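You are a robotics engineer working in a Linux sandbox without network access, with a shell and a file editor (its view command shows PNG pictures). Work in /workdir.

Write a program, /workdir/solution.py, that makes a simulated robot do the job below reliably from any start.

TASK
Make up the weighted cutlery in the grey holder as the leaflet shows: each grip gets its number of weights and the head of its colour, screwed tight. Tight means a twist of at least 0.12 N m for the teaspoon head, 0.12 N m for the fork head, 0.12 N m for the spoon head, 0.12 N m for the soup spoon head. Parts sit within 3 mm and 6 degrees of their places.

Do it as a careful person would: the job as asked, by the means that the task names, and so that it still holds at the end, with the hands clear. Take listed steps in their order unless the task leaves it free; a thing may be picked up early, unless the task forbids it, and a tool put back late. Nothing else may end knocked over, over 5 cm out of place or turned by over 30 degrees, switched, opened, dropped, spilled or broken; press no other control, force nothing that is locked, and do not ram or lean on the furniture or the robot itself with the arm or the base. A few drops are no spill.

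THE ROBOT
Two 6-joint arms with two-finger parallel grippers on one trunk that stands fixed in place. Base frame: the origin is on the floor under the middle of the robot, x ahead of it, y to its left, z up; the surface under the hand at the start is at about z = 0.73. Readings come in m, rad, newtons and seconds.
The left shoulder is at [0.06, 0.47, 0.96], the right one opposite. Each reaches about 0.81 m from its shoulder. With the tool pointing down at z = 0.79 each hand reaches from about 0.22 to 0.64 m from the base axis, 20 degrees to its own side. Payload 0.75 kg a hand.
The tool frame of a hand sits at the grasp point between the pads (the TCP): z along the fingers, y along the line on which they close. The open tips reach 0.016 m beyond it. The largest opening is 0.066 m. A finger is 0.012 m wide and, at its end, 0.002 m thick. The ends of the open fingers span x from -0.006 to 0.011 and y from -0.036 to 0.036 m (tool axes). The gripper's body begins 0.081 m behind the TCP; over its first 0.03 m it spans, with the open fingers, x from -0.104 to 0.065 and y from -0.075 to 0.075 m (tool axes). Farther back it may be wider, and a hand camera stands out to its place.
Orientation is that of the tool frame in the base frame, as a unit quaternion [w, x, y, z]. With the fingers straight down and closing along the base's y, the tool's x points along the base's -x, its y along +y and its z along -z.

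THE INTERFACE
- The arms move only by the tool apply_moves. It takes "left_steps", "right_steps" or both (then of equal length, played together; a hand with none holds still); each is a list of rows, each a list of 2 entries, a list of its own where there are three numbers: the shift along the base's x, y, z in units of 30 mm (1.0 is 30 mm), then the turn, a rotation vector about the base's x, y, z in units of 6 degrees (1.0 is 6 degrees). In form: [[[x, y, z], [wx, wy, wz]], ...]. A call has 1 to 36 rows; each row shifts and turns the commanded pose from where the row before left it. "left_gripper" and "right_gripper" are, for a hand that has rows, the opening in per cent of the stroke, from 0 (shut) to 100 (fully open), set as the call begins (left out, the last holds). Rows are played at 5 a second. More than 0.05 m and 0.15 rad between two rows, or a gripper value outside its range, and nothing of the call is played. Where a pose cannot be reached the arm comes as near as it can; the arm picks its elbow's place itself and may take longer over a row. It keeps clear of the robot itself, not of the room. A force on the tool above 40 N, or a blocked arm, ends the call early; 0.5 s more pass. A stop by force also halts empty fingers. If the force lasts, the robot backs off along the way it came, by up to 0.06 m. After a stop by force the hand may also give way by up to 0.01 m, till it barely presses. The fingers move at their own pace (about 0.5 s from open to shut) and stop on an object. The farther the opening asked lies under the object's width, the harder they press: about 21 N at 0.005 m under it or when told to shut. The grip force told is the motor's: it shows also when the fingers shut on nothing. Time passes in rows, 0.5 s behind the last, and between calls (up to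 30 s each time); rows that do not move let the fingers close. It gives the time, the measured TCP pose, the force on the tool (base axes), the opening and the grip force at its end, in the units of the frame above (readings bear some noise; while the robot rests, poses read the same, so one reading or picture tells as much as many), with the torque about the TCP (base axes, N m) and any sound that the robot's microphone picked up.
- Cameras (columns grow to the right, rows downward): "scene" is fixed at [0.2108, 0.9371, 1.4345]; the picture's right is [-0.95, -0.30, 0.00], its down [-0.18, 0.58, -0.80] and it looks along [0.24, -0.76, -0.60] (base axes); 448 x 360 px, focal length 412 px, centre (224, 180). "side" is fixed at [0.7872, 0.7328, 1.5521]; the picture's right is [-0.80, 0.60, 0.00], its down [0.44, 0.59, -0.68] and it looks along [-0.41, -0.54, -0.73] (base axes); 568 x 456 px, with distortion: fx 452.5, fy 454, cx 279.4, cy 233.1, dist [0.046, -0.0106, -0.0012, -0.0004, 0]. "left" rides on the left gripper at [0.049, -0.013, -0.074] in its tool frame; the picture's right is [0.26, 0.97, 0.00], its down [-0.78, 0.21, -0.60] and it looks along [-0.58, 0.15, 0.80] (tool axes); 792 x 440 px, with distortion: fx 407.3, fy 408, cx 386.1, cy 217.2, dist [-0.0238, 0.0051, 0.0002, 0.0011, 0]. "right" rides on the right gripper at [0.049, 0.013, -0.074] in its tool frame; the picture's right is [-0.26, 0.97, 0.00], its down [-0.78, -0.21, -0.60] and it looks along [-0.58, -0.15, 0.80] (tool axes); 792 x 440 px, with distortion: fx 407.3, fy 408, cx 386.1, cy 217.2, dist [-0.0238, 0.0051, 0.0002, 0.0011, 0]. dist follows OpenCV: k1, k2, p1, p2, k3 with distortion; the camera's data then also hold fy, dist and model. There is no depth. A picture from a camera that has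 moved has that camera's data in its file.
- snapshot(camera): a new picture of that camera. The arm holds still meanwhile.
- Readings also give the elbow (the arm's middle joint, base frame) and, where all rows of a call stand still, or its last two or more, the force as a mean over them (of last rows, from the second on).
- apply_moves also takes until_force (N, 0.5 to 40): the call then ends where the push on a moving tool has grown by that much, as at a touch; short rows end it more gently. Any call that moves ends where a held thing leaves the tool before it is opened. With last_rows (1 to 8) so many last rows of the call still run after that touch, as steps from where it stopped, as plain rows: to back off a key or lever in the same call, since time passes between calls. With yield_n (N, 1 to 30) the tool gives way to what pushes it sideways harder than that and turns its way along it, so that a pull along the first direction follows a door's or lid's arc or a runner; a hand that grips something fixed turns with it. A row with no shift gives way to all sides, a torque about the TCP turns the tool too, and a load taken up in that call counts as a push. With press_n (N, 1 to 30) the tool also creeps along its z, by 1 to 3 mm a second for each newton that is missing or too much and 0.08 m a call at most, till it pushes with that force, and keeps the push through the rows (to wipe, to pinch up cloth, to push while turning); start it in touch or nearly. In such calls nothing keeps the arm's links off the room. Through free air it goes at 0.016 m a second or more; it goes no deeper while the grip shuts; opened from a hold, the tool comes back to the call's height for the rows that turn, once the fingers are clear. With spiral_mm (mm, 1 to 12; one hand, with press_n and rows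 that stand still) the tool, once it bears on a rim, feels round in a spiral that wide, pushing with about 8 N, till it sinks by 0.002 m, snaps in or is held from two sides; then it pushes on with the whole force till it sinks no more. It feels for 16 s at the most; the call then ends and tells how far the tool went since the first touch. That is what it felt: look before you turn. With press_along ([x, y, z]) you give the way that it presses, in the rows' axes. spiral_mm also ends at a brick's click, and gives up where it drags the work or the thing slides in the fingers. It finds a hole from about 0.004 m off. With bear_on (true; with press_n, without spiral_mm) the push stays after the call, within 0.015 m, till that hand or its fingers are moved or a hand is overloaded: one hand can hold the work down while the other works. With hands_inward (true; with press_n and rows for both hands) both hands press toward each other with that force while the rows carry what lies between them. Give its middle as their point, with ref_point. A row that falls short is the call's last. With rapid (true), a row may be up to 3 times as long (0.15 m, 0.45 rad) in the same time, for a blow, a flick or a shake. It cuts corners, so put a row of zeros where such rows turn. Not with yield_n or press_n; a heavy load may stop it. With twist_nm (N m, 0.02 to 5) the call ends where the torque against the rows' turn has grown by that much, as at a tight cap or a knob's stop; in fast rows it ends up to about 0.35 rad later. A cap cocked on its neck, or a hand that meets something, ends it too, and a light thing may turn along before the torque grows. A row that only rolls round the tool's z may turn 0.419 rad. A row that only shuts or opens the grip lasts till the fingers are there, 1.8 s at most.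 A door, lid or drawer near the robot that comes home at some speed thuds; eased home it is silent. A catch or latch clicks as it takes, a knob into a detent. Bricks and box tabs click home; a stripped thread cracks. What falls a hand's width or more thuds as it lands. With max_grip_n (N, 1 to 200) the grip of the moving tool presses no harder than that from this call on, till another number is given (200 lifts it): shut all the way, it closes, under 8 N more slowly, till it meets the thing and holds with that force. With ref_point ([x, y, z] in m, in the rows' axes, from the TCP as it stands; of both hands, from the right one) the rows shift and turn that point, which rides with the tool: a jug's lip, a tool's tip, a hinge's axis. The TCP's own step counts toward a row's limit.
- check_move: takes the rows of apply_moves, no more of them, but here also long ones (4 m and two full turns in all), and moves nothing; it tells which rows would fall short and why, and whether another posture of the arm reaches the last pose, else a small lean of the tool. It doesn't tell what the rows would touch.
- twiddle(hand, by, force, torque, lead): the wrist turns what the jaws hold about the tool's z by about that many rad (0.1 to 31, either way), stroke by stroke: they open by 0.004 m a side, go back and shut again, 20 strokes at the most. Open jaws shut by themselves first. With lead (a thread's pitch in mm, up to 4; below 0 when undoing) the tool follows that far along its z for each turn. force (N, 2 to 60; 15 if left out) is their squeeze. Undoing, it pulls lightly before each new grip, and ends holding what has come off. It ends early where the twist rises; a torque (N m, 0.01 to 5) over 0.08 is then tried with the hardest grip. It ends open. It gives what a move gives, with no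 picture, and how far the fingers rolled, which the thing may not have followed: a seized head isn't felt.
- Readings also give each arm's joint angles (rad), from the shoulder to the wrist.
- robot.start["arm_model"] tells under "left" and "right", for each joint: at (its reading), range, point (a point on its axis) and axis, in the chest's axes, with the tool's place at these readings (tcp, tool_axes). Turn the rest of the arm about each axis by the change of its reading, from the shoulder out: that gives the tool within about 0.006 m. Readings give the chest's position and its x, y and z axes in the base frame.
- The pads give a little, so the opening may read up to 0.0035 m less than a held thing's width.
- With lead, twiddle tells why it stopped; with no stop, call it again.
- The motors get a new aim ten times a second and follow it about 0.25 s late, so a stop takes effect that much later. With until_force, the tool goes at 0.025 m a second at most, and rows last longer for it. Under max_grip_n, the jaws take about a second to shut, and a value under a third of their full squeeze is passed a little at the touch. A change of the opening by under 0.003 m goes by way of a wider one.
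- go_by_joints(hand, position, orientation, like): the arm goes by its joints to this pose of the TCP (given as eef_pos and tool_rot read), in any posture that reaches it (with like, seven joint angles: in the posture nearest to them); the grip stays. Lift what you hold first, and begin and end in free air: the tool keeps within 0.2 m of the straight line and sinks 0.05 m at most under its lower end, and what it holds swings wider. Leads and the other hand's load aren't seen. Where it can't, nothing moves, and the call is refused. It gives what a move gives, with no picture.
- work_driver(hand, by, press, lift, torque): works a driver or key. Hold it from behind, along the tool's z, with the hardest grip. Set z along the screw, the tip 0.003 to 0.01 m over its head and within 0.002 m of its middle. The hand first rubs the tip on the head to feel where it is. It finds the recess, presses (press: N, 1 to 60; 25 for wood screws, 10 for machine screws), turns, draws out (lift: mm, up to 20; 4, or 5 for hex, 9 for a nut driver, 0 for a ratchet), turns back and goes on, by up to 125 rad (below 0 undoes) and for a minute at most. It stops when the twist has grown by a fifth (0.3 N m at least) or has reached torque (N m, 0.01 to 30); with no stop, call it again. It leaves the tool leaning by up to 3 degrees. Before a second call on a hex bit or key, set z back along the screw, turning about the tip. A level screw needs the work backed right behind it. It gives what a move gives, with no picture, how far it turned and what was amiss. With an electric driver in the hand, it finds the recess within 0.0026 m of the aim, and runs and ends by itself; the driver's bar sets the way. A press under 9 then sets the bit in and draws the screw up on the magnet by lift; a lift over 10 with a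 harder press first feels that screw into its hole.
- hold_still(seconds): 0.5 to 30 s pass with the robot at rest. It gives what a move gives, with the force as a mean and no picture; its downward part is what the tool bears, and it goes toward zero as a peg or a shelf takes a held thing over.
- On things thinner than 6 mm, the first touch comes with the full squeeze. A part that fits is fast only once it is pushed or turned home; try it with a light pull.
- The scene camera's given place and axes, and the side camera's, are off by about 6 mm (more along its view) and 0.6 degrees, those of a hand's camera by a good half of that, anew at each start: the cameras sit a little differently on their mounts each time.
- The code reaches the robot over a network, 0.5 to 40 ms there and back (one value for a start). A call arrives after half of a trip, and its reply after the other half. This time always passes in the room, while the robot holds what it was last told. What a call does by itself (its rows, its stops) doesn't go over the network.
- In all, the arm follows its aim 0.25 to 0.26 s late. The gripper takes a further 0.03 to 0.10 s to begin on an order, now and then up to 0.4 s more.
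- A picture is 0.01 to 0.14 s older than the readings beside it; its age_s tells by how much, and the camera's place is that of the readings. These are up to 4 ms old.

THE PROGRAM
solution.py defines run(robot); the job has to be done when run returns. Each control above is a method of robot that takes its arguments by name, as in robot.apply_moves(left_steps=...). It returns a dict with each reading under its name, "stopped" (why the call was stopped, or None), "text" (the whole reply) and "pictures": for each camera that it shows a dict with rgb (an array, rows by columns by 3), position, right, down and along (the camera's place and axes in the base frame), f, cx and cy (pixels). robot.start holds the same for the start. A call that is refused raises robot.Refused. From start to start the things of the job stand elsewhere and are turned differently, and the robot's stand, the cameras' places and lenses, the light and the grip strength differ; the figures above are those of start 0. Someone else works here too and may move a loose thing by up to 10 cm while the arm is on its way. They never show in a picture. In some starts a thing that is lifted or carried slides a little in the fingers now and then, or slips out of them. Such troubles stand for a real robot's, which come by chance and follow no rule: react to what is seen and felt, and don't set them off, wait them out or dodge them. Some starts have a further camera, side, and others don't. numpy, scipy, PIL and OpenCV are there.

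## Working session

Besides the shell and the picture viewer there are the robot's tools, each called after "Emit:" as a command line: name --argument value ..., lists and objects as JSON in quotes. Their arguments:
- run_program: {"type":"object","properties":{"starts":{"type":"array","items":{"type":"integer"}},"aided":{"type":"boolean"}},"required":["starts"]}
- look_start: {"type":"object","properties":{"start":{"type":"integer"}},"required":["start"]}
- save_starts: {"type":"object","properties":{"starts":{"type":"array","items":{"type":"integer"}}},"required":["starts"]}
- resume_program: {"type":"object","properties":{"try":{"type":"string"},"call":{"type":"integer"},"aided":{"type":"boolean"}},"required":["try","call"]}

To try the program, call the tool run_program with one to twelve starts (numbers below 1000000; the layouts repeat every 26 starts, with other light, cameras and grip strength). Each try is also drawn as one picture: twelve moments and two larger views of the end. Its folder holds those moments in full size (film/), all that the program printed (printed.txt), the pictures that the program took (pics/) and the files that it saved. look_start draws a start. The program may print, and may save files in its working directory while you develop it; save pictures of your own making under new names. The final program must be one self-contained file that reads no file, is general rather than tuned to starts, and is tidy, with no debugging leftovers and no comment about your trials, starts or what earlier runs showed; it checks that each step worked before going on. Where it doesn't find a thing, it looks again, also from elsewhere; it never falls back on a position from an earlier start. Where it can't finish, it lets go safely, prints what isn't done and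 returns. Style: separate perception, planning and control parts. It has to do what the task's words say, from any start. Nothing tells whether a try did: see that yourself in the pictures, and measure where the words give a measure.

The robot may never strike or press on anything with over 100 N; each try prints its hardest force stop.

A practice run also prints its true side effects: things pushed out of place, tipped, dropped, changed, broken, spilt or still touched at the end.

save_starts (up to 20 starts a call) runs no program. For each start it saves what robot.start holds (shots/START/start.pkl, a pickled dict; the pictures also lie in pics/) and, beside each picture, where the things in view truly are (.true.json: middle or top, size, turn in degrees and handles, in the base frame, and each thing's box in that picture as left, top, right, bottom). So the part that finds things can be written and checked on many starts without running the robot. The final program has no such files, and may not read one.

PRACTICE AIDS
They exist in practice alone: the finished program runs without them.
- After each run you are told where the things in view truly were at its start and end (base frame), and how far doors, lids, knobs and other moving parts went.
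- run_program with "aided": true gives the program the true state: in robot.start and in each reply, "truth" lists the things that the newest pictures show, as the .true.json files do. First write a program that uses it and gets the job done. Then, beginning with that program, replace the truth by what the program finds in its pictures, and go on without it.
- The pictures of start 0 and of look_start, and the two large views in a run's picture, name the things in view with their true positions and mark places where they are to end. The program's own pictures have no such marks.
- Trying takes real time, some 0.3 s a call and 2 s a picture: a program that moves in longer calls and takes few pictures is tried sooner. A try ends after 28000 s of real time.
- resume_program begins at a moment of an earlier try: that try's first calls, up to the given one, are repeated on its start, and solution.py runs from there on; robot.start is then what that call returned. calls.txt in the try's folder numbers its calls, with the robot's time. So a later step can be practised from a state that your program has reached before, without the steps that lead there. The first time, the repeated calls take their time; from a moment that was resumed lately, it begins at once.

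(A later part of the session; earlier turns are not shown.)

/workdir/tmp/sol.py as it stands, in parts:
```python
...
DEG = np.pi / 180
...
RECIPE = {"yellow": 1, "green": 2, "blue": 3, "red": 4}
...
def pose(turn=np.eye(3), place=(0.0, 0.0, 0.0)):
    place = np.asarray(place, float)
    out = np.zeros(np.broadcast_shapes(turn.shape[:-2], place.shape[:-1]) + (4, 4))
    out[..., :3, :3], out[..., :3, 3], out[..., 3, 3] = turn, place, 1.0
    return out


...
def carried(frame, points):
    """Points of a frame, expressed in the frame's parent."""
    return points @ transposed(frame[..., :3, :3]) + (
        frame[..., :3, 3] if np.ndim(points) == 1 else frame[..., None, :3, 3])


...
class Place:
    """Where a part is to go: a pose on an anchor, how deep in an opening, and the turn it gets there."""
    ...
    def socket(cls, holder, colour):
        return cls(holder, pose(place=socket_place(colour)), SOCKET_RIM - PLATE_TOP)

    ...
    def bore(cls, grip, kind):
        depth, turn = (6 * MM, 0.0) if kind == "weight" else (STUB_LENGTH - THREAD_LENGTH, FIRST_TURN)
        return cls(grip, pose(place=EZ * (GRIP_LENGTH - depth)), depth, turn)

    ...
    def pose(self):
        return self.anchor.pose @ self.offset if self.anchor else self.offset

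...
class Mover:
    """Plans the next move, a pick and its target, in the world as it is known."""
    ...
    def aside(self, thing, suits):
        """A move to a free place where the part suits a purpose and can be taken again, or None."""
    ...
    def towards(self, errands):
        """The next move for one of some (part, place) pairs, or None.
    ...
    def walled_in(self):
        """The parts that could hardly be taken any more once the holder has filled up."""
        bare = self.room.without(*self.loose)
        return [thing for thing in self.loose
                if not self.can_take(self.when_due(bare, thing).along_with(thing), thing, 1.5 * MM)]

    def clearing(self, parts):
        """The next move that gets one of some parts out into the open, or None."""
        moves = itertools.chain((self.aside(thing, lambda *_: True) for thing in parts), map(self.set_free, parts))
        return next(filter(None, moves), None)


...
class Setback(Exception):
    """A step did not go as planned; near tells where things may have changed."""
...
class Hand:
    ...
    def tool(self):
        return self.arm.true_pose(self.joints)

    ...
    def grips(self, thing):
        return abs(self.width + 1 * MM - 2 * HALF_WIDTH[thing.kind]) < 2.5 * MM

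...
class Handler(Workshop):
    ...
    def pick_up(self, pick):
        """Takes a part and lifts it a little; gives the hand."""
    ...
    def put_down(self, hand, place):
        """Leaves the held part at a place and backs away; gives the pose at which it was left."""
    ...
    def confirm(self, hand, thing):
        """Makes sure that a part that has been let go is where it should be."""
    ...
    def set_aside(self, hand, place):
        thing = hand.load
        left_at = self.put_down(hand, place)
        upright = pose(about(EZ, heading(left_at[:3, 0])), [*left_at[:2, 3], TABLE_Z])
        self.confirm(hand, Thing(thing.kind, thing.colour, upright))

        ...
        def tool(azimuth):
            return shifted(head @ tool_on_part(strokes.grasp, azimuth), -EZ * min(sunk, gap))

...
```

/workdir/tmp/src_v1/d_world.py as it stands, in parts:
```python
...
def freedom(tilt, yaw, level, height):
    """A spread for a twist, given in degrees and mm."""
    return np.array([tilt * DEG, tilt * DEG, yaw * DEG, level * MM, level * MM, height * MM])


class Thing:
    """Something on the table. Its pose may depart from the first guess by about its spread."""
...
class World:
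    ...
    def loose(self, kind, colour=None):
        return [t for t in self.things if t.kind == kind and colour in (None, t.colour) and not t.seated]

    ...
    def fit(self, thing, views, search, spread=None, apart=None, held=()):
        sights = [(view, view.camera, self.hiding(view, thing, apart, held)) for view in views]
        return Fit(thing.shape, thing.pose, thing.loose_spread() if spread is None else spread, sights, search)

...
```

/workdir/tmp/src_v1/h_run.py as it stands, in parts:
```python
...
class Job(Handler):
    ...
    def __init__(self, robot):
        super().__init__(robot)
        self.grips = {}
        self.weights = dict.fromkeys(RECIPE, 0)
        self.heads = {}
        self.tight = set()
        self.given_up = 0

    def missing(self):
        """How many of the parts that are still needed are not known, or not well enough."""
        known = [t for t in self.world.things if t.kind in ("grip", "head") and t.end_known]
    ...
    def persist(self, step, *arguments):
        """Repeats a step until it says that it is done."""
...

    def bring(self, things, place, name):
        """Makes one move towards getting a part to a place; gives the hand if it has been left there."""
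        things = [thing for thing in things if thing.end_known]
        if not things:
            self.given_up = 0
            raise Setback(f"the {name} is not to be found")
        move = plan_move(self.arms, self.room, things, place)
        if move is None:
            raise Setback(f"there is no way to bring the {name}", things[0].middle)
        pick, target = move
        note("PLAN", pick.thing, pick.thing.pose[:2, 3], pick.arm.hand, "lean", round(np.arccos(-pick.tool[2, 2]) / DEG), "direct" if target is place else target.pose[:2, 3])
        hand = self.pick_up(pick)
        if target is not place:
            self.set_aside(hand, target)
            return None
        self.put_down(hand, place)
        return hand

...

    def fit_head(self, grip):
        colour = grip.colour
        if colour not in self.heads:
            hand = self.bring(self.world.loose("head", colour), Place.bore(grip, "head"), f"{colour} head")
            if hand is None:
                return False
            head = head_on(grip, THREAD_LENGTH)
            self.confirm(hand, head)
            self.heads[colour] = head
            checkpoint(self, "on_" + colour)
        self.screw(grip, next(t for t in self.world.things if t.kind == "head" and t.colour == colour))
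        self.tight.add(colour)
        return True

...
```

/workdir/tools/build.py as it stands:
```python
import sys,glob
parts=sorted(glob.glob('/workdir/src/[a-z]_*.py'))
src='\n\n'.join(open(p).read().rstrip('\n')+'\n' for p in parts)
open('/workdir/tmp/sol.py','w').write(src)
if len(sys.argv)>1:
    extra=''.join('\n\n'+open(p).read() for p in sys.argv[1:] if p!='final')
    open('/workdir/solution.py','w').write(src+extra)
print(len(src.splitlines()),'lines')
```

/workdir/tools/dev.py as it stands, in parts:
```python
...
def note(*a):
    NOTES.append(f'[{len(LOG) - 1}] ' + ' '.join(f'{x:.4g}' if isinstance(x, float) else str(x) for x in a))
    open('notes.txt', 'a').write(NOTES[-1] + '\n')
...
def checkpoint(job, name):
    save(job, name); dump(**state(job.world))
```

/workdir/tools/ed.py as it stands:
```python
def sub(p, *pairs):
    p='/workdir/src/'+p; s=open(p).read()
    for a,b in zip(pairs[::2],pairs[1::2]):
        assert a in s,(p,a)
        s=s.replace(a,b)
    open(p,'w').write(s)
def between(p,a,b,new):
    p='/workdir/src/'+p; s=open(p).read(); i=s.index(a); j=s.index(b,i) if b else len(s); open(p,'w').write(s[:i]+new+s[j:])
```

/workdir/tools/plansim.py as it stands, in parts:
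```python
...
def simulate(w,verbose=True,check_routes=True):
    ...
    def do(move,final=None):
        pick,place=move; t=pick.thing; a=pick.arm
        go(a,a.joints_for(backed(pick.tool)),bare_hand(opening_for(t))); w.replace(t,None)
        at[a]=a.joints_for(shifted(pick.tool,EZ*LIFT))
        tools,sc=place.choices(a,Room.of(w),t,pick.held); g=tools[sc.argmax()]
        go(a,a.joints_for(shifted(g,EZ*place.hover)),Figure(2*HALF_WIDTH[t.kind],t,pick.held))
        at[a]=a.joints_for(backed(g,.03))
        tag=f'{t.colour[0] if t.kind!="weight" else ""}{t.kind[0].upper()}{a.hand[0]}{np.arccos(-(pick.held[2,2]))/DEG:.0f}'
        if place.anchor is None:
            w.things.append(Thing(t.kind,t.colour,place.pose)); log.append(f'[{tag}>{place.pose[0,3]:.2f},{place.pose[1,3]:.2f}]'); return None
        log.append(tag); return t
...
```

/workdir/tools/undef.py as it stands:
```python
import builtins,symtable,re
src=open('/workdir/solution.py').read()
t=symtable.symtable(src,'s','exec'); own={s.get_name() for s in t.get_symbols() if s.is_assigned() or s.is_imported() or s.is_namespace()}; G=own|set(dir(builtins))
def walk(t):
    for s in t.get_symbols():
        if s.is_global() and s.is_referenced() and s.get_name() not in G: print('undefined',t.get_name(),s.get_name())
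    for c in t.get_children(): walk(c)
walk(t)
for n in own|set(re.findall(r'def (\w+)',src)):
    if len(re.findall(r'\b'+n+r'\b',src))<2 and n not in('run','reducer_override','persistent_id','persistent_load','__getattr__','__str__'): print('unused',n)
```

```bash
cd /workdir && cat src/d_world.py
```

```text
# ======================================================================================
# Perception: the things on the table and the arms' errors, estimated together
# ======================================================================================

Sighting = namedtuple("Sighting", "view thing relative weights target")
JITTER = np.r_[np.full(3, 0.07 * DEG), np.full(3, 0.35 * MM)]
SIGHTING_FLOOR = np.r_[np.full(3, 0.1 * DEG), np.full(3, 0.15 * MM)]
HALF_WIDTH = {"grip": GRIP_SIDE / 2, "weight": WEIGHT_RADIUS, "head": COLLAR_RADIUS}


def freedom(tilt, yaw, level, height):
    """A spread for a twist, given in degrees and mm."""
    return np.array([tilt * DEG, tilt * DEG, yaw * DEG, level * MM, level * MM, height * MM])


class Thing:
    """Something on the table. Its pose may depart from the first guess by about its spread."""

    def __init__(self, kind, colour, frame, spread=None):
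        self.kind, self.colour, self.shape = kind, colour, make_shape(kind, colour)
        self.pose = self.guess = frame
        self.spread = self.resting_spread() if spread is None else spread
        self.seated = False
        self.end_known = kind != "grip" or self.upright
        self.misses = 0

    def __str__(self):
        return f"{self.colour} {self.kind}"

    @property
    def upright(self):
        return self.pose[2, 2] > 0.8

    @property
    def middle(self):
        return carried(self.pose, self.shape.middle)

    def frames(self):
        """The thing's pose and, for a lying one that looks the same either way, that pose end for end."""
        flipped = self.pose @ pose(about(EX, np.pi), 2 * self.shape.middle)
        return [self.pose] + [flipped] * (not self.upright and (self.kind == "weight" or not self.end_known))

    def cone(self, view):
        """The direction of the thing from a camera and the angle within which it lies."""
        offset = self.middle - view.camera[:3, 3]
        return unit(offset), np.arcsin(min((self.shape.radius + 5 * MM) / np.linalg.norm(offset), 1.0))

    def overlaps(self, other, view):
        (own, own_angle), (their, their_angle) = self.cone(view), other.cone(view)
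        return own @ their > np.cos(own_angle + their_angle)

    def may_show_in(self, view):
        place = carried(inverse(view.camera), self.middle)
        return place[2] > 0 and view.contains(view.project(place),
                                              -view.focal[0] * self.shape.radius / max(place[2], 0.02))

    def resting_spread(self):
        if not self.upright:
            return freedom(6 if self.kind == "head" else 1, 60, 100, 3)
        if self.kind == "head":
            return freedom(0.7, 0.1, 100, 5)
        return freedom(0.1, 0.1 if self.kind == "weight" else 60, 100, 0.15)

    def loose_spread(self):
        """How far the thing may seem off in one picture, through the camera's errors and its own."""
        return np.minimum(self.spread + freedom(0.7, 0, 3, 2), freedom(10, 15, 8, 4))


def postures(kind):
    """Ways in which a thing can rest on the table: its turn and the height of its middle."""
    middle = make_shape(kind, "wood").middle[2]
    yaws = {"grip": np.arange(0, 90, 22.5), "rack": np.arange(-90, 90, 7.5)}.get(kind, [0])
    standing = [(about(EZ, yaw * DEG), middle + base) for yaw in yaws for base in (0, PLATE_TOP)[:1 + (kind == "head")]]
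    yaws = {"grip": np.arange(0, 180, 10), "head": np.arange(0, 360, 30), "weight": np.arange(0, 180, 30)}
    return standing + [(about(EZ, yaw * DEG) @ about(EY, np.pi / 2), HALF_WIDTH[kind])
                       for yaw in yaws.get(kind, [])]


def head_on(grip, gap=0.0):
    """The head of a grip, that far from home."""
    head = Thing("head", grip.colour, grip.pose @ pose(place=EZ * (GRIP_LENGTH - STUB_LENGTH + gap)),
                 freedom(1.5, 0.1, 2, 3))
    head.seated = True
    return head


def silhouette(view, things, tint):
    """The pixels that these things cover with a tint."""
    mask, back = np.zeros(view.tints.shape, np.uint8), inverse(view.camera)
    for points in (carried(back @ thing.pose, corners) for thing in things
                   for corners, own in thing.shape.pieces if own == tint):
        if points[:, 2].min() > 0.01:
            hull = cv2.convexHull(np.round(view.project(points) * 4).astype(np.int32))
            cv2.fillConvexPoly(mask, hull, 1, shift=2)
    return mask


def blobs(mask, least):
    """The pixel lists of a mask's larger patches, largest first."""
    mask = cv2.morphologyEx(mask.astype(np.uint8), cv2.MORPH_OPEN, np.ones((3, 3), np.uint8))
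    count, labels, stats, _ = cv2.connectedComponentsWithStats(mask, connectivity=4)
    order = [k for k in np.argsort(-stats[:, 4]) if k > 0 and stats[k, 4] >= least]
    return [cv2.findNonZero((labels == k).astype(np.uint8)).reshape(-1, 2) for k in order]


def holder_guesses(view):
    """Poses of the holder that pairs of its coloured labels suggest."""
    labels = []
    for colour in RECIPE:
        for pixels in blobs(cv2.dilate((view.tints == TINT[colour]).astype(np.uint8), np.ones((3, 3))), 150):
            points = view.on_level(pixels, TABLE_Z + PLATE_TOP)[:, :2].astype(np.float32)
            middle, sides, _ = cv2.minAreaRect(points)
            if 45 * MM < max(sides) < 75 * MM and 11 * MM < min(sides) < 26 * MM:
                labels.append((label_place(colour)[:2], np.array(middle)))
    guesses = []
    for own, seen in labels:
        for own_other, seen_other in labels:
            gap = own[1] - own_other[1]
            if gap > 0 and abs(np.linalg.norm(seen - seen_other) / gap - 1) < 0.15:
                turn = about(EZ, heading(seen - seen_other) - np.pi / 2)
                place = (seen + seen_other - turn[:2, :2] @ (own + own_other)) / 2
                guesses.append((gap, pose(turn, [*place, TABLE_Z])))
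    return [frame for _, frame in sorted(guesses, key=lambda guess: -guess[0])[:3]]


def raised_points(views):
    """Places of distinct marks that two views agree on and that lie above the table."""
    finder, matcher = cv2.SIFT_create(700), cv2.BFMatcher()
    marks = []
    for view in views:
        keys, descriptors = finder.detectAndCompute(cv2.cvtColor(view.rgb, cv2.COLOR_RGB2GRAY), None)
        if len(keys) > 10:
            rays = unit(view.rays(np.array([key.pt for key in keys]))) @ view.camera[:3, :3].T
            marks.append((view.camera[:3, 3], rays, descriptors))
    points = [np.zeros((0, 3))]
    for index, (eye, rays, descriptors) in enumerate(marks):
        for other_eye, other_rays, other_descriptors in marks[:index]:
            pairs = [(best.queryIdx, best.trainIdx) for best, second
                     in matcher.knnMatch(descriptors, other_descriptors, 2) if best.distance < 0.8 * second.distance]
            pairs = np.array(pairs, int).reshape(-1, 2)
            a, b = rays[pairs[:, 0]], other_rays[pairs[:, 1]]
            normal = np.cross(a, b)
            square = np.sum(normal ** 2, 1) + 1e-12
            found = eye + a * (np.sum(np.cross(other_eye - eye, b) * normal, 1) / square)[:, None]
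            points.append(found[(np.abs(unit(normal) @ (other_eye - eye)) < 4 * MM) & (square > 0.03)])
    points = np.concatenate(points)
    low, high = np.r_[TABLE_AREA[0], TABLE_Z + 0.045], np.r_[TABLE_AREA[1] + [0.15, 0], TABLE_Z + 0.3]
    return points[np.all((points > low) & (points < high), 1)]


def find_leaflet(views):
    """The corners of the standing leaflet, on the safe side, from the marks printed on it."""
    points = raised_points(views)
    if len(points) < 30:
        return None
    turns = about(EZ, np.arange(-45, 45.1, 1.0) * DEG) @ about(EY, LEAFLET_LEAN)
    depths = np.sort(turns[..., 0] @ points.T)
    counts = np.array([np.searchsorted(row, row + 8 * MM) - np.arange(len(row)) for row in depths])
    best, start = np.unravel_index(counts.argmax(), counts.shape)
    normal, across, upward = turns[best].T
    sheet = points[np.abs(points @ normal - depths[best, start] - 4 * MM) < 5 * MM]
    if len(sheet) < 30:
        return None
    foot = sheet.mean(0) - upward * (sheet[:, 2].mean() - TABLE_Z) / upward[2]
    first, last = np.percentile((sheet - foot) @ across, [1, 99])
    ends = min(first - 0.02, last - LEAFLET_SIZE[0]), max(last + 0.02, first + LEAFLET_SIZE[0])
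    return foot + grid(ends, [0, LEAFLET_SIZE[1]]) @ np.array([across, upward])


class World:
    """All that the pictures have shown."""

    def __init__(self, arms):
        self.arms = arms
        self.things, self.sightings = [], []
        self.holder = self.leaflet = None

    def loose(self, kind, colour=None):
        return [t for t in self.things if t.kind == kind and colour in (None, t.colour) and not t.seated]

    def replace(self, old, new):
        """Old sightings stay with the old record, where they still tell about the arms."""
        self.things = [t for t in self.things if t is not old] + ([new] if new else [])

    def hiding(self, view, thing, apart, held):
        """The solids that may hide a thing in a view, in the camera's frame, and their tints."""
        back = inverse(view.camera)
        others = [t for t in [*self.things, *held] if t is not thing and t is not apart and t.overlaps(thing, view)]
        solids = [view.finger_solids()] + [planes_in(back @ t.pose, t.shape.solids) for t in others]
        tints = [np.full(len(solids[0]), DARK)] + [t.shape.tints for t in others]
        return np.concatenate(solids), np.concatenate(tints)

    def fit(self, thing, views, search, spread=None, apart=None, held=()):
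        sights = [(view, view.camera, self.hiding(view, thing, apart, held)) for view in views]
        return Fit(thing.shape, thing.pose, thing.loose_spread() if spread is None else spread, sights, search)

    def record(self, view, thing, fit, index=0):
        weights, target = fit.evidence(index)
        turn = np.kron(np.eye(2), view.camera[:3, :3])
        white = np.linalg.inv(np.linalg.cholesky(np.eye(6) + (weights * SIGHTING_FLOOR ** 2) @ weights.T))
        self.sightings = [s for s in self.sightings if s.view is not view or s.thing is not thing]
        self.sightings.append(Sighting(view, thing, inverse(view.camera) @ fit.pose,
                                       white @ weights @ turn, white @ target))

    def track(self, view, search=5 * MM, held=()):
        """Looks for the known things where they should be; returns the fits of those that were."""
        found = {}
        for thing in self.things:
            if thing.may_show_in(view):
                fit = self.fit(thing, [view], search, held=held)
                if fit.convincing:
                    self.record(view, thing, fit)
                    thing.misses, found[thing] = 0, fit
                elif fit.expected.sum() >= 20 and fit.quality < 0.25:
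                    thing.misses += 1
        return found

    def update(self, views, held=()):
        """Takes in new views; gives the things that were seen again, and those that are new."""
        seen = {thing for view in views for thing in self.track(view, held=held)}
        self.solve()
        self.place_cameras(views)
        self.things = [t for t in self.things if t.misses < 2 or t.seated or t.kind not in HALF_WIDTH]
        new = [] if held else self.discover(views)
        if new:
            self.solve()
        return seen, new

    def measure(self, view, thing):
        """Fits a loose part afresh in a close view; gives its record, a new one if it has shifted, or None."""
        yaws = (0, -30, 30) if thing.kind == "grip" and thing.upright else (0,)
        trials = [Thing(thing.kind, thing.colour, nudged(thing.pose, freedom(0, yaw, 0, 0))) for yaw in yaws]
        spread = np.minimum(thing.resting_spread() + freedom(0.3, 0, 0, 1), freedom(8, 20, 12, 4))
        fits = [self.fit(trial, [view], search, spread, apart=thing)
                for trial, search in [(trials[0], 3 * MM)] + [(trial, 10 * MM) for trial in trials]]
        fit = fits[0] if fits[0].quality > 0.8 else max(fits, key=lambda fit: fit.quality)
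        if not fit.convincing:
            return None
        ends = np.array([0.0, 2 * thing.shape.middle[2]])[:, None] * EZ
        shift = np.linalg.norm(carried(fit.pose, ends) - carried(thing.pose, ends), axis=1).max()
        yaw = abs(difference(fit.pose, thing.pose)[2]) * (thing.kind == "grip")
        if shift > 3.5 * MM or yaw > 6 * DEG:
            moved = Thing(thing.kind, thing.colour,
                          nudged(thing.guess, difference(fit.pose, thing.guess) * [0, 0, 1, 1, 1, 0]))
            moved.pose, moved.end_known = fit.pose, thing.end_known
            self.replace(thing, moved)
            thing = moved
        self.record(view, thing, fit)
        return thing

    def present_pose(self, view, thing, spread, held=()):
        """Where a thing that has some play is in this very view, or None if it can't be made out."""
        fit = self.fit(thing, [view], 5 * MM, spread, held=held)
        return fit.pose if fit.convincing else None

    def head_gap(self, view, grip):
        """A grip's head as a view from the side shows it, and how far it is from home, or None for that."""
        trials = [head_on(grip, share * THREAD_LENGTH) for share in (0.0, 0.5, 1.0)]
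        fit = max((self.fit(head, [view], 4 * MM, freedom(1.5, 0.1, 2, 2)) for head in trials),
                  key=lambda fit: fit.quality)
        if not fit.convincing:
            return trials[-1], None
        gap = (inverse(trials[0].pose) @ fit.pose)[2, 3]
        return head_on(grip, gap), gap

    def held_pose(self, view, thing, expected):
        """Where a held part is in the tool frame, as seen near where it is expected, or None."""
        camera = view.arm.camera_mount()
        probe = Thing(thing.kind, thing.colour, view.camera @ inverse(camera) @ expected)
        sights = [(view, camera, self.hiding(view, probe, None, ()))]
        best = None
        for tilt, shift, search in ((2, 1.2, 2), (6, 4, 5), (15, 10, 12)):
            spread = np.r_[np.array([0.7, tilt, 0.7]) * DEG, np.array([shift, 0.7, shift]) * MM]
            fit = Fit(thing.shape, expected, spread, sights, search * MM)
            if best is None or fit.matched.sum() > best.matched.sum() + 2:
                best = fit
            if best.quality >= 0.8:
                break
        return best.pose if best.convincing else None

    def find_bore(self, grip, views):
        """Turns the record of a lying grip so that its z points to the end with the bore, if that shows."""
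        ring, evidence = lathe([(1, 0)], 12), 0.0
        for view, (height, sign) in itertools.product(views, ((0, -1), (GRIP_LENGTH, 1))):
            placed = inverse(view.camera) @ grip.pose
            places = carried(placed, np.r_[6 * MM * ring, 11.5 * MM * ring] + EZ * height)
            pixels, facing = view.project(places), -sign * placed[:3, 2] @ unit(places[0])
            solids = self.hiding(view, grip, None, ())[0]
            hidden = np.any(ray_depths(places / places[:, 2:], solids) < places[:, 2:])
            if facing > 0.3 and view.contains(pixels).all() and not hidden:
                inner, outer = view.sample(view.rgb, pixels[None])[0].max(1).reshape(2, -1).astype(float)
                darkness = np.percentile(inner, 25) / (np.median(outer) + 1)
                evidence += sign * np.clip(0.8 - darkness, -0.15, 0.4) * facing
        if abs(evidence) > 0.06:
            turned = Thing("grip", grip.colour, grip.frames()[int(evidence < 0)])
            turned.end_known = True
            self.replace(grip, turned)

    def sight_holder(self, view):
        """Finds the holder in a view by its labels, however far off the camera still is."""
        for frame in holder_guesses(view):
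            candidate = Thing("holder", "grey", frame)
            fit = self.fit(candidate, [view], 8 * MM, freedom(4, 4, 20, 20), apart=self.holder)
            if fit.convincing and fit.matched.sum() >= 80:
                if self.holder is None:
                    self.holder = candidate
                    self.things.append(candidate)
                self.record(view, self.holder, fit)
                return True
        return False

    def behind_leaflet(self, view, point):
        if self.leaflet is None:
            return False
        corner, eye = self.leaflet[0], view.camera[:3, 3]
        sides = np.c_[self.leaflet[1] - corner, self.leaflet[2] - corner, eye - point]
        shares = np.linalg.solve(sides, eye - corner)
        return bool(np.all((shares > 0) & (shares < 1)))

    def candidates(self, view, pixels, tint):
        """The things and postures whose silhouettes best match a patch of a tint."""
        kinds = [("rack", "wood")] * (tint == WOOD) + [("weight", "brass")] * (tint == GOLD)
        done = [(t.kind, t.colour) for t in self.things if t.seated]
        kinds += [(kind, colour) for kind in ("grip", "head") for colour in RECIPE
                  if TINT[colour] == tint and (kind, colour) not in done]
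        ranked = []
        for kind, colour in kinds:
            shape = make_shape(kind, colour)
            for turn, height in postures(kind):
                middle = view.on_level(pixels.mean(0), TABLE_Z + height)
                inside = np.all((middle[:2] > TABLE_AREA[0]) & (middle[:2] < TABLE_AREA[1]))
                if inside and not self.behind_leaflet(view, middle):
                    thing = Thing(kind, colour, pose(turn, middle - turn @ shape.middle))
                    mask = silhouette(view, [thing], tint)
                    shared = np.count_nonzero(mask[pixels[:, 1], pixels[:, 0]])
                    overlap = shared / (cv2.countNonZero(mask) + len(pixels) - shared)
                    ranked.append((overlap + 0.1 * thing.upright, thing))
        ranked.sort(key=lambda entry: -entry[0])
        return [thing for overlap, thing in ranked[:4] if overlap > 0.55]

    def discover(self, views, agreement=0.62):
        """Adds things for the coloured patches that no known thing accounts for."""
        found = []
        for view in views:
            for tint in (WOOD, RED, GREEN, BLUE, GOLD):
                if tint == WOOD and self.loose("rack"):
                    continue
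                known = cv2.dilate(silhouette(view, self.things, tint), np.ones((7, 7)))
                for pixels in blobs((view.tints == tint) & (known == 0), 1500 if tint == WOOD else 70):
                    thing = self.identify(self.candidates(view, pixels, tint), view, views, agreement)
                    found += [thing] if thing else []
        return found

    def identify(self, candidates, source, views, agreement):
        """Keeps the candidate that the views bear out best, if they agree on it well enough."""
        trials = []
        for thing in candidates:
            spread = np.minimum(thing.spread, freedom(6, 20, 15, 5))
            first = self.fit(thing, [source], 7 * MM, spread)
            if first.quality >= 0.55 and first.matched.sum() >= 8:
                thing.pose = first.pose
                showing = [view for view in views if view is source or thing.may_show_in(view)]
                trials.append((thing, showing, self.fit(thing, showing, 6 * MM, spread)))
        if not trials:
            return None
        thing, views, fit = max(trials, key=lambda trial: trial[2].quality + 0.05 * trial[0].upright)
        thing.pose = fit.pose
        views = [view for view, count in zip(views, fit.expected) if count >= 12]
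        singles = [self.fit(thing, [view], 5 * MM) for view in views]
        good = [single.convincing for single in singles]
        sure = sum(good) >= 2 and np.mean(good) >= 0.6 or good == [True] and singles[0].beyond_doubt
        if not sure or fit.quality < agreement:
            return None
        if thing.kind != "weight":
            self.things = [t for t in self.things if t not in self.loose(thing.kind, thing.colour)]
        self.things.append(thing)
        for view, single in zip(views, singles):
            if single.convincing:
                self.record(view, thing, single)
        return thing

    def review(self, views, agreement=0.65):
        """Strikes out the parts that the views, taken together, do not bear out."""
        for thing in self.loose("weight") + self.loose("grip") + self.loose("head"):
            showing = [view for view in views if thing.may_show_in(view)]
            if showing and self.fit(thing, showing, 2 * MM).quality < agreement:
                self.replace(thing, None)
                self.sightings = [s for s in self.sightings if s.thing is not thing]

    def solve(self, rounds=2):
        """Adjusts the arms' errors, each view's jitter and the things' poses to all sightings."""
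        if not self.sightings:
            return
        views = list(dict.fromkeys(s.view for s in self.sightings))
        things = list(dict.fromkeys(s.thing for s in self.sightings))
        arms = list(self.arms.values())
        by_view = np.array([views.index(s.view) for s in self.sightings])
        by_thing = np.array([things.index(s.thing) for s in self.sightings])
        by_arm = np.array([arms.index(s.view.arm) for s in self.sightings])
        relative, weights, target = (np.array([s[k] for s in self.sightings]) for k in (2, 3, 4))
        first_thing = 18 * len(arms) + 6 * len(views)
        columns = np.c_[18 * by_arm[:, None] + np.arange(18), 18 * len(arms) + 6 * by_view[:, None] + np.arange(6),
                        first_thing + 6 * by_thing[:, None] + np.arange(6)]
        spreads = np.concatenate([JITTER] * len(views) + [t.spread for t in things])
        prior = sparse.block_diag([arm.information for arm in arms] + [sparse.diags(spreads ** -2.0)], "csr")
        for _ in range(rounds):
            cameras, slopes = (part[by_view] for part in self.place_cameras(views))
            poses = np.array([t.pose for t in things])[by_thing]
            misfit = times(weights, difference(inverse(cameras) @ poses, relative)) - target
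            on_thing = weights @ np.kron(np.eye(2), transposed(cameras[:, :3, :3]))
            on_view = -on_thing
            on_view[..., :3] += on_thing[..., 3:] @ cross_matrix(poses[:, :3, 3] - cameras[:, :3, 3])
            trust = (1 + np.sum(misfit ** 2, 1) / 16) ** -0.5
            entries = np.concatenate([on_view @ slopes, on_view, on_thing], 2) * trust[:, None, None]
            table = sparse.csr_matrix((entries.ravel(), np.repeat(columns, 6, 0).ravel(),
                                       np.arange(0, entries.size + 1, 30)), (misfit.size, prior.shape[0]))
            drift = np.concatenate([arm.errors - arm.prior for arm in arms] + [view.jitter for view in views]
                                   + [difference(t.pose, t.guess) for t in things])
            pull = table.T @ (misfit * trust[:, None]).ravel() + prior @ drift
            step = -spsolve((table.T @ table + prior).tocsc(), pull)
            for arm, change in zip(arms, step[:18 * len(arms)].reshape(-1, 18)):
                arm.errors = arm.errors + change
            for view, change in zip(views, step[18 * len(arms):first_thing].reshape(-1, 6)):
                view.jitter = view.jitter + change
            for thing, change in zip(things, step[first_thing:].reshape(-1, 6)):
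                thing.pose = nudged(thing.pose, change)
        self.place_cameras(views)

    def place_cameras(self, views):
        """Brings the views' camera poses up to date; returns them and their slopes in the arms' errors."""
        cameras, slopes = np.zeros((len(views), 4, 4)), np.zeros((len(views), 6, 18))
        for arm in self.arms.values():
            own = [k for k, view in enumerate(views) if view.arm is arm]
            if own:
                cameras[own], slopes[own] = arm.camera(np.array([views[k].joints for k in own]),
                                                       np.array([views[k].read for k in own]))
        cameras = nudged(cameras, np.array([view.jitter for view in views]))
        for view, camera in zip(views, cameras):
            view.camera = camera
        return cameras, slopes

    def calibrate(self, views):
        """Learns the arms' errors from the holder alone; says whether each arm has seen it."""
        seen = [view for view in views if self.sight_holder(view)]
        self.solve(25)
        self.place_cameras(views)
        return all(any(view.arm is arm for view in seen) for arm in self.arms.values())

    def take_stock(self, views):
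        """Finds all things in a series of views, in two passes; the first sharpens the cameras' poses."""
        for agreement in (0.0, 0.62):
            self.discover(views, agreement)
            for view in views:
                self.track(view, 7 * MM)
            self.solve(6)
            self.place_cameras(views)
            if not agreement:
                self.review(views)
```

```bash
cd /workdir && cat src/c_vision.py
```

```text
# ======================================================================================
# Perception: pictures, outlines and their fit
# ======================================================================================

LIGHT, DARK, RED, GOLD, GREEN, BLUE, WOOD = range(7)
TINT = {"yellow": GOLD, "green": GREEN, "blue": BLUE, "red": RED, "brass": GOLD, "wood": WOOD}
LABEL_X, LABEL_HALF = -34.1 * MM, np.array([8.2, 29.5, 0]) * MM


def socket_place(colour):
    """The middle of a socket's floor in the holder's frame."""
    return np.array([0.0, (1.5 - list(RECIPE).index(colour)) * SOCKET_PITCH, PLATE_TOP])


def label_place(colour):
    return socket_place(colour) + EX * LABEL_X


class Shape:
    """A thing's look: convex pieces, each with a tint, and coarse solids that hide what is behind."""

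    def __init__(self, pieces):
        self.pieces = pieces
        slabs = np.array([EX, EY, EZ, unit(EX + EY), unit(EX - EY), EZ])
        normals = np.r_[slabs, -slabs]
        self.solids = np.array([np.c_[normals, -(corners @ normals.T).max(0)] for corners, _ in pieces])
        self.tints = np.array([tint for _, tint in pieces])
        corners = np.concatenate([corners for corners, _ in pieces])
        self.middle = (corners.min(0) + corners.max(0)) / 2
        self.radius = np.linalg.norm(corners - self.middle, axis=1).max()


@functools.cache
def make_shape(kind, colour):
    if kind == "grip":
        half = GRIP_SIDE / 2
        return Shape([(rounded_box([-half, -half, 0], [half, half, GRIP_LENGTH], 5 * MM), TINT[colour])])
    if kind == "weight":
        r, h, c = WEIGHT_RADIUS, WEIGHT_LENGTH, 1 * MM
        return Shape([(lathe([(r - c, 0), (r, c), (r, h - c), (r - c, h)]), GOLD)])
    if kind == "head":
        r = COLLAR_RADIUS
        collar = lathe([(r, STUB_LENGTH), (r, COLLAR_TOP), (r / 2, COLLAR_TOP + 4 * MM)])
        stub = lathe([(STUB_RADIUS - MM, 0), (STUB_RADIUS, MM), (STUB_RADIUS, STUB_LENGTH)])
        return Shape([(collar, TINT[colour]), (stub, TINT[colour])])
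    if kind == "rack":
        return Shape([(box(RACK_SIZE * [-0.5, -0.5, 0], RACK_SIZE * [0.5, 0.5, 1]), WOOD)])
    pieces = [(box([-11.8, side * 131.7, 0], [11.8, side * 153.7, 3]) * MM, DARK) for side in (-1, 1)]
    pieces += [(box([-45.3, y, 0], [27.65, y + 87.8, 6.3]) * MM, DARK) for y in (-131.7, -43.9, 43.9)]
    for name in RECIPE:
        half = SOCKET_SIDE / 2
        pieces += [(socket_place(name) + box([-half, -half, 0], [half, half, SOCKET_RIM - PLATE_TOP]), DARK),
                   (label_place(name) + box(-LABEL_HALF, LABEL_HALF), TINT[name])]
    return Shape(pieces)


def planes_in(frame, solids):
    """Solids given in a frame, expressed in the frame's parent."""
    normals = solids[..., :3] @ frame[:3, :3].T
    return np.concatenate([normals, solids[..., 3:] - normals @ frame[:3, 3:]], -1)


def ray_depths(rays, solids):
    """For rays (x, y, 1) from the camera: the depth at which each enters each solid, or infinity."""
    planes = solids.transpose(1, 0, 2).astype(np.float32)
    slope = planes[..., :3] @ rays.T.astype(np.float32) + np.float32(1e-12)
    depth = -planes[..., 3:] / slope
    enter, leave = np.where(slope < 0, depth, 0).max(0), np.where(slope > 0, depth, np.inf).min(0)
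    return np.where(enter <= leave, enter, np.inf).T


class View:
    """One picture of a hand camera, split into tints, with the arm's readings at that moment."""

    def __init__(self, arm, reading, picture):
        self.arm = arm
        self.joints = joints_read(reading, arm.hand)
        self.read = pose(camera_axes(picture) @ arm.mount[:3, :3].T, reading[arm.hand + "_eef_pos"])
        self.width = reading[arm.hand + "_grip_width"]
        self.focal = np.array([picture["f"], picture.get("fy", picture["f"])])
        self.centre = np.array([picture["cx"], picture["cy"]])
        self.distortion = np.array(picture.get("dist", np.zeros(5)), float)
        self.rgb = np.ascontiguousarray(picture["rgb"])
        self.size = np.array(self.rgb.shape[1::-1])
        self.white, self.tints = self.split(self.rgb)
        self.fingers = np.array([faces(corners) for corners in finger_bodies(self.width)])
        self.jitter = np.zeros(6)
        self.camera = arm.true_pose(self.joints, self.read) @ arm.camera_mount()

    @staticmethod
    def split(rgb):
        """The colour of the table, and each pixel's tint after balancing by it."""
        image = cv2.GaussianBlur(rgb, (0, 0), 0.6).astype(np.float32)
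        sample = image[::4, ::4].reshape(-1, 3)
        plain = sample[sample.min(1) >= 0.7 * sample.max(1)]
        white = np.median(plain[plain.max(1) >= 0.6 * np.percentile(plain.max(1), 95)], 0) + 1
        hue, saturation, value = cv2.split(cv2.cvtColor(image / white, cv2.COLOR_RGB2HSV))
        tints = np.where(value < 0.47, DARK, LIGHT).astype(np.uint8)
        lit = saturation * value > 0.05
        for tint, low, high, least in ((RED, 0, 16, 0.42), (RED, 340, 360, 0.42), (WOOD, 22, 39, 0.25),
                                       (GOLD, 36, 62, 0.54), (GREEN, 100, 165, 0.34), (BLUE, 200, 245, 0.42)):
            tints[lit & (hue >= low) & (hue <= high) & (saturation > least)] = tint
        return white, tints

    def drop_picture(self):
        self.rgb = self.tints = None

    def local(self, frame):
        """A pose as the arm's model has to aim at it, near where this picture was taken."""
        modelled = self.arm.true_pose(self.joints, self.read) @ self.arm.camera_mount()
        return modelled @ inverse(self.camera) @ frame

    def project(self, points):
        """Pixels of points given in the camera's frame."""
        depth = np.maximum(points[..., 2], 1e-3)
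        x, y = points[..., 0] / depth, points[..., 1] / depth
        k1, k2, p1, p2, _ = self.distortion
        square = np.minimum(x * x + y * y, 4.0)
        scale = 1 + square * (k1 + k2 * square) + 2 * (p2 * x + p1 * y)
        return np.stack([x * scale + p2 * square, y * scale + p1 * square], -1) * self.focal + self.centre

    def rays(self, pixels):
        rays = np.concatenate([(pixels - self.centre) / self.focal, np.ones_like(pixels[..., :1])], -1)
        for _ in range(3):
            rays[..., :2] += (pixels - self.project(rays)) / self.focal
        return rays

    def on_level(self, pixels, z):
        """Where the rays through these pixels meet a level plane."""
        rays, eye = self.rays(np.asarray(pixels, float)) @ self.camera[:3, :3].T, self.camera[:3, 3]
        return eye + rays * (z - eye[2]) / np.minimum(rays[..., 2:], -0.02)

    def contains(self, pixels, border=3):
        return np.all((pixels >= border) & (pixels <= self.size - 1 - border), -1)

    def sample(self, image, pixels, how=cv2.INTER_LINEAR):
        return cv2.remap(image, pixels.astype(np.float32), None, how, borderMode=cv2.BORDER_REPLICATE)

    def finger_solids(self):
        return planes_in(inverse(self.arm.camera_mount()), self.fingers)

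    def free_of_fingers(self):
        """A mask of the pixels that are well clear of the fingers."""
        coarse = grid(np.arange(0, self.size[1], 8.0), np.arange(0, self.size[0], 8.0))[:, ::-1] + 4
        free = np.isinf(ray_depths(self.rays(coarse), self.finger_solids())).all(1)
        free = cv2.erode(free.reshape(-1, len(range(0, self.size[0], 8))).astype(np.uint8), np.ones((5, 5)))
        return cv2.resize(free, None, fx=8, fy=8, interpolation=cv2.INTER_NEAREST)

    def sharpened(self, pixels, normals, offsets):
        """Edge offsets along the normals, refined to the middle of the step in colour."""
        steps = np.arange(-2.5, 2.6, 0.5)
        for _ in range(2):
            line = pixels[:, None] + (offsets[:, None] + steps)[..., None] * normals[:, None]
            profile = self.sample(self.rgb, line).astype(float)
            rise = np.einsum("nsc,nc->ns", np.diff(profile, axis=1), profile[:, -1] - profile[:, 0])
            rise = np.maximum(rise, 0) ** 1.5 + 1e-9
            offsets = offsets + rise @ (steps[1:] - 0.25) / rise.sum(1)
        return offsets

    def edges(self, pixels, normals, tints, reach):
        """Along each normal, the nearest place where the tint ends, and whether there is one."""
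        steps = np.arange(-reach - 2, reach + 3)
        line = pixels[:, None] + steps[:, None] * normals[:, None]
        seen = self.sample(self.tints, line, cv2.INTER_NEAREST)
        inside = seen == tints[:, None]
        outside = ~inside & self.contains(line, 0)
        ends = inside[:, :-3] & inside[:, 1:-2] & outside[:, 2:-1] & outside[:, 3:]
        places = steps[1:-2] + 0.5
        nearest = np.where(ends, np.abs(places), np.inf).argmin(1)
        return self.sharpened(pixels, normals, places[nearest]), ends.any(1)


def outline(view, shape, placed):
    """Points on the outlines of a shape placed in the camera's frame: place, pixel, normal, piece."""
    found = []
    for index, (corners, _) in enumerate(shape.pieces):
        points = carried(placed, corners)
        if points[:, 2].min() < 0.01:
            continue
        flat = points[:, :2] / points[:, 2:] * view.focal
        order = cv2.convexHull(flat.astype(np.float32), returnPoints=False).ravel()
        run = np.r_[0, np.cumsum(np.linalg.norm(np.roll(flat[order], -1, 0) - flat[order], axis=1))]
        if run[-1] < 12:
            continue
        at = np.arange(1.0, run[-1], np.clip(run[-1] / 70, 3.0, 9.0))
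        side = np.searchsorted(run, at, "right") - 1
        start, end = points[order[side]], points[np.roll(order, -1)[side]]
        share = ((at - run[side]) / (run[side + 1] - run[side]))[:, None]
        share = share * start[:, 2:] / (share * start[:, 2:] + (1 - share) * end[:, 2:])
        found.append(np.c_[start + share * (end - start), end - start, np.full(len(at), index)])
    found = np.concatenate(found) if found else np.zeros((0, 7))
    pixels = view.project(found[:, :3])
    found, pixels = found[view.contains(pixels)], pixels[view.contains(pixels)]
    along = unit(view.project(found[:, :3] + 1e-4 * unit(found[:, 3:6])) - pixels)
    return found[:, :3], pixels, along[:, ::-1] * [1, -1], found[:, 6].astype(int)


def pixel_slopes(view, places, normals, origin):
    """How pixels move along their normals when the points are nudged about an origin."""
    pull = np.c_[normals * view.focal, -np.sum(normals * view.focal * places[:, :2], 1) / places[:, 2]]
    pull /= places[:, 2:]
    return np.c_[np.cross(places - origin, pull), pull]


def edge_rows(view, shape, placed, others, reach):
    """Slopes and offsets of the outline's edges that were found, and how many were to be seen.

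    others holds the solids of all else in the camera's frame, and their tints.
    """
    places, pixels, normals, piece = outline(view, shape, placed)
    if len(places) == 0:
        return np.zeros((0, 6)), np.zeros(0), 0
    solids = np.concatenate([planes_in(placed, shape.solids), others[0]])
    tints, own = np.r_[shape.tints, others[1]], shape.tints[piece]
    foreign = np.arange(len(solids)) != piece[:, None]
    rays, outward = places / places[:, 2:], np.c_[normals / view.focal, np.zeros(len(normals))]
    beyond, within = ray_depths(rays + 3 * outward, solids), ray_depths(rays - 2 * outward, solids)
    hidden = np.minimum(beyond, within) < places[:, 2:] * 0.975
    merged = np.isfinite(beyond) & ((tints == own[:, None]) | (own[:, None] == DARK))
    clear = ~np.any((hidden | merged) & foreign, 1)
    if not clear.any():
        return np.zeros((0, 6)), np.zeros(0), 0
    places, pixels, normals = places[clear], pixels[clear], normals[clear]
    offsets, found = view.edges(pixels, normals, own[clear], reach)
    return pixel_slopes(view, places, normals, placed[:3, 3])[found], offsets[found], len(places)


class Fit:
    """A shape's pose fitted to its outline in one or more views.

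    sights is a list of (view, camera pose, others). spread tells how far each part of the twist may
    go from the guess, and search how far off the outline is looked for at first.
    """

    EDGE_NOISE, SWELL = 0.5, 0.3

    def __init__(self, shape, guess, spread, sights, search):
        self.pose = guess
        for share in (1.0, 0.7, 0.3, 0.0):
            rows = []
            for view, camera, others in sights:
                placed = inverse(camera) @ self.pose
                depth = max(carried(placed, shape.middle)[2], 0.05)
                reach = int(np.clip(share * search * view.focal[0] / depth, 3, 45))
                slopes, offsets, count = edge_rows(view, shape, placed, others, reach)
                rows.append((slopes @ np.kron(np.eye(2), camera[:3, :3].T), offsets, count, reach))
            step = self.step(rows, difference(self.pose, guess), spread)
            self.pose = nudged(self.pose, step)
        self.rows = [(slopes, offsets - slopes @ step) for slopes, offsets, _, _ in rows]
        self.expected = np.array([row[2] for row in rows])
        self.matched = np.array([np.sum(np.abs(offsets) < 1.3) for _, offsets in self.rows])
        self.quality = self.matched.sum() / max(self.expected.sum(), 1)
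        self.convincing = self.quality >= 0.55 and self.matched.sum() >= 12
        self.beyond_doubt = self.quality >= 0.8 and self.matched.sum() >= min(60, 0.6 * sum(
            len(outline(view, shape, inverse(camera) @ self.pose)[0]) for view, camera, _ in sights))

    def step(self, rows, drift, spread):
        slopes, offsets = (np.concatenate([row[k] for row in rows]) for k in (0, 1))
        scale = np.concatenate([np.full(len(row[1]), row[3] / 3.0) for row in rows])
        step = np.zeros(6)
        for narrowing in (1.5, 1.0, 0.7):
            noise = self.EDGE_NOISE * scale
            weights = 1 / (1 + ((offsets - slopes @ step) / (narrowing * scale)) ** 2) ** 2 / noise ** 2
            normal = slopes.T @ (slopes * weights[:, None]) + np.diag(spread ** -2.0)
            step = np.linalg.solve(normal, slopes.T @ (weights * offsets) - drift / spread ** 2)
        return step

    def evidence(self, index):
        """One view's edges boiled down to (A, b): a twist x from the pose costs |A x - b|^2."""
        slopes, offsets = self.rows[index]
        weights = 1 / (1 + (offsets / 0.8) ** 2) / self.EDGE_NOISE
        table = np.c_[np.ones(len(offsets)), slopes, offsets] * weights[:, None]
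        upper = np.linalg.qr(np.r_[table, np.diag([1 / self.SWELL] + [1e-6] * 7)], "r")
        return upper[1:7, 1:7], upper[1:7, 7]


def finger_edges(width):
    """Points on the fingers' straight outline edges, and the edges' directions, in the tool frame."""
    lines = [([-0.3, -0.1, 16.0], [-20.35, 5.4, -40.0], np.linspace(0.06, 0.9, 16)),
             ([6.5, 0.05, 15.1], [-0.3, -0.1, 14.7], np.linspace(0.25, 0.8, 6)),
             ([16.2, 16.9, -20.0], [8.8, 1.74, 16.0], np.linspace(0.2, 0.94, 12))]
    points = np.concatenate([a + np.outer(t, np.subtract(b, a)) for a, b, t in lines]) * MM + EY * 0.495 * width
    along = np.concatenate([np.tile(np.subtract(b, a), (len(t), 1)) for a, b, t in lines])
    return np.r_[points, points * [1, -1, 1]], unit(np.r_[along, along * [-1, 1, -1]])


def fit_mount(arm, views):
    """Finds the camera's place on the hand from the outline of the open fingers."""
    points, along = finger_edges(views[0].width)
    view = views[0]
    bright = np.mean([v.rgb.max(2) / v.white.max() for v in views], 0).astype(np.float32)
    dark = np.log(cv2.GaussianBlur(bright, (0, 0), 0.6) + 0.12)

    def seen_from(mount):
        places = carried(inverse(mount), points)
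        pixels = view.project(places)
        ahead = unit(view.project(places + 1e-4 * along @ mount[:3, :3]) - pixels)
        return places, pixels, np.c_[-ahead[:, 1], ahead[:, 0]]

    places, _, normals = seen_from(arm.mount)
    shifts = grid(*[np.arange(-11, 11.1, 1.0) * MM] * 3)
    pixels = view.project(places - (shifts @ arm.mount[:3, :3])[:, None])
    contrast = view.sample(dark, pixels + 4 * normals) - view.sample(dark, pixels - 4 * normals)
    twist = np.r_[np.zeros(3), shifts[np.clip(contrast, -0.3, 0.6).mean(1).argmax()]]
    prior = np.diag(arm.SPREAD[arm.MOUNT] ** -2.0)
    for reach in (8, 6, 4, 3, 3):
        mount = nudged(arm.mount, twist)
        places, pixels, normals = seen_from(mount)
        steps = np.arange(-reach - 2, reach + 2.1, 0.5)
        rise = np.diff(view.sample(bright, pixels[:, None] + steps[:, None] * normals[:, None]), axis=1)
        peak = steps[cv2.blur(rise, (3, 1)).argmax(1)]
        near = np.maximum(rise, 0) * (np.abs(steps[1:] - 0.5 - peak[:, None]) < 1.6) + 1e-9
        offsets = near @ (steps[1:] - 0.25) / near.sum(1)
        slopes = -pixel_slopes(view, places, normals, 0.0) @ np.kron(np.eye(2), mount[:3, :3].T)
        weights = view.contains(pixels, 6) * (near.sum(1) > 0.1) / (1 + (offsets / (reach / 4)) ** 2)
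        information = slopes.T @ (slopes * weights[:, None]) + prior
        twist = twist + np.linalg.solve(information, slopes.T @ (weights * offsets) - prior @ twist)
    arm.errors[arm.MOUNT] = arm.prior[arm.MOUNT] = twist
    floor = np.diag(np.r_[np.full(3, 0.1 * DEG), np.full(3, 0.2 * MM)] ** 2)
    arm.information[arm.MOUNT, arm.MOUNT] = np.linalg.inv(np.linalg.inv(information) + floor)
    return weights.mean() > 0.5
```

```bash
cd /workdir && cat tmp/full.py && cat > tmp/e1.py <<'EOF'
from ed import *
between('h_run.py','    def bring(self','    def fit_head', '''    def carry_out(self, pick, place):
        """Makes a planned move; gives the hand if the part has not merely been set aside."""
        note("PLAN", pick.thing, pick.thing.pose[:2, 3], pick.arm.hand, "lean", round(np.arccos(np.clip(-pick.tool[2, 2], -1, 1)) / DEG), "direct" if place.anchor else place.pose[:2, 3])
        hand = self.pick_up(pick)
        if place.anchor is None:
            self.set_aside(hand, place)
            return None
        self.put_down(hand, place)
        return hand

    def plan(self, errands, name):
        """The next move for one of some (part, place) pairs."""
        errands = [(thing, place) for thing, place in errands if thing.end_known]
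        if not errands:
            self.given_up = 0
            raise Setback(f"{name} is not to be found")
        move = Mover(self.world).towards(errands)
        if move is None:
            raise Setback(f"there is no way to bring {name}", errands[0][0].middle)
        return move

    def clear_the_way(self):
        """Moves one part that would be walled in later, but for one grip, which is to go in first."""
        mover = Mover(self.world)
        parts = mover.walled_in()
        self.first_colours = [part.colour for part in parts if part.kind == "grip"][:1]
        move = mover.clearing([part for part in parts if part.kind != "grip" or part.colour not in self.first_colours])
        if move:
            self.carry_out(*move)
        return move is None

    def seat_grip(self):
        waiting = [colour for colour in RECIPE if colour not in self.grips]
        due = [colour for colour in self.first_colours if colour in waiting] or waiting
        pick, place = self.plan([(grip, Place.socket(self.world.holder, colour))
                                 for colour in due for grip in self.world.loose("grip", colour)], "a grip")
        hand = self.carry_out(pick, place)
        if hand:
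            grip = Thing("grip", pick.thing.colour, place.pose, freedom(1.5, 3, 1, 0.5))
            grip.seated = True
            self.confirm(hand, grip)
            self.grips[grip.colour] = grip
        return hand is not None

    def add_weight(self, colour):
        weights = sorted(self.world.loose("weight"), key=lambda weight: -weight.pose[1, 3])
        place = Place.bore(self.grips[colour], "weight")
        hand = self.carry_out(*self.plan([(weight, place) for weight in weights], "a weight"))
        if hand:
            self.weights[colour] += 1
        return hand is not None

''')
sub('h_run.py','''            hand = self.bring(self.world.loose("head", colour), Place.bore(grip, "head"), f"{colour} head")
''','''            errands = [(head, Place.bore(grip, "head")) for head in self.world.loose("head", colour)]
            hand = self.carry_out(*self.plan(errands, f"the {colour} head"))
''','''        for colour in RECIPE:
            if colour not in self.grips:
                self.persist(self.seat_grip, colour)
                checkpoint(self, "grip_" + colour)
''','''        while len(self.grips) < len(RECIPE):
            self.persist(self.seat_grip)
            checkpoint(self, f"grip{len(self.grips)}")
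''','''        self.given_up = 0

    def missing''','''        self.given_up = 0
        self.first_colours = []

    def missing''')
sub('d_world.py','''        shift = np.linalg.norm(carried(fit.pose, ends) - carried(thing.pose, ends), axis=1).max()
''','''        shift = np.linalg.norm((carried(fit.pose, ends) - carried(thing.pose, ends))[:, :2], axis=1).max()
''')
sub('../tools/plansim.py','np.arccos(-(pick.held[2,2]))','np.arccos(np.clip(-(pick.held[2,2]),-1,1))')
EOF
./py tmp/e1.py && python3 tools/build.py tools/dev.py tmp/full.py && python3 tools/undef.py
```

```text
RESUME = None
def run(robot):
    robot = Rec(robot); t0 = time.time()
    job = restore('/workdir/runs/%s/ck_%s.pkl' % RESUME, robot) if RESUME else Job(robot)
    try:
        finish(job, robot)
    except Exception:
        traceback.print_exc(limit=-3)
    import resource
    print('real %.0f cpu %.0f mem %.0f setbacks %d' % (time.time() - t0, time.process_time(), resource.getrusage(0).ru_maxrss / 1000, sum('SETBACK' in n for n in NOTES)))
    dump(**state(job.world))
2185 lines
unused copy
unused os
unused aligning
unused wrapped
```

```bash
cd /workdir && sed -i "s/RESUME, robot) if RESUME/RESUME, robot)[0] if RESUME/" tmp/full.py && python3 tools/build.py tools/dev.py tmp/full.py
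```

```text
2185 lines
```

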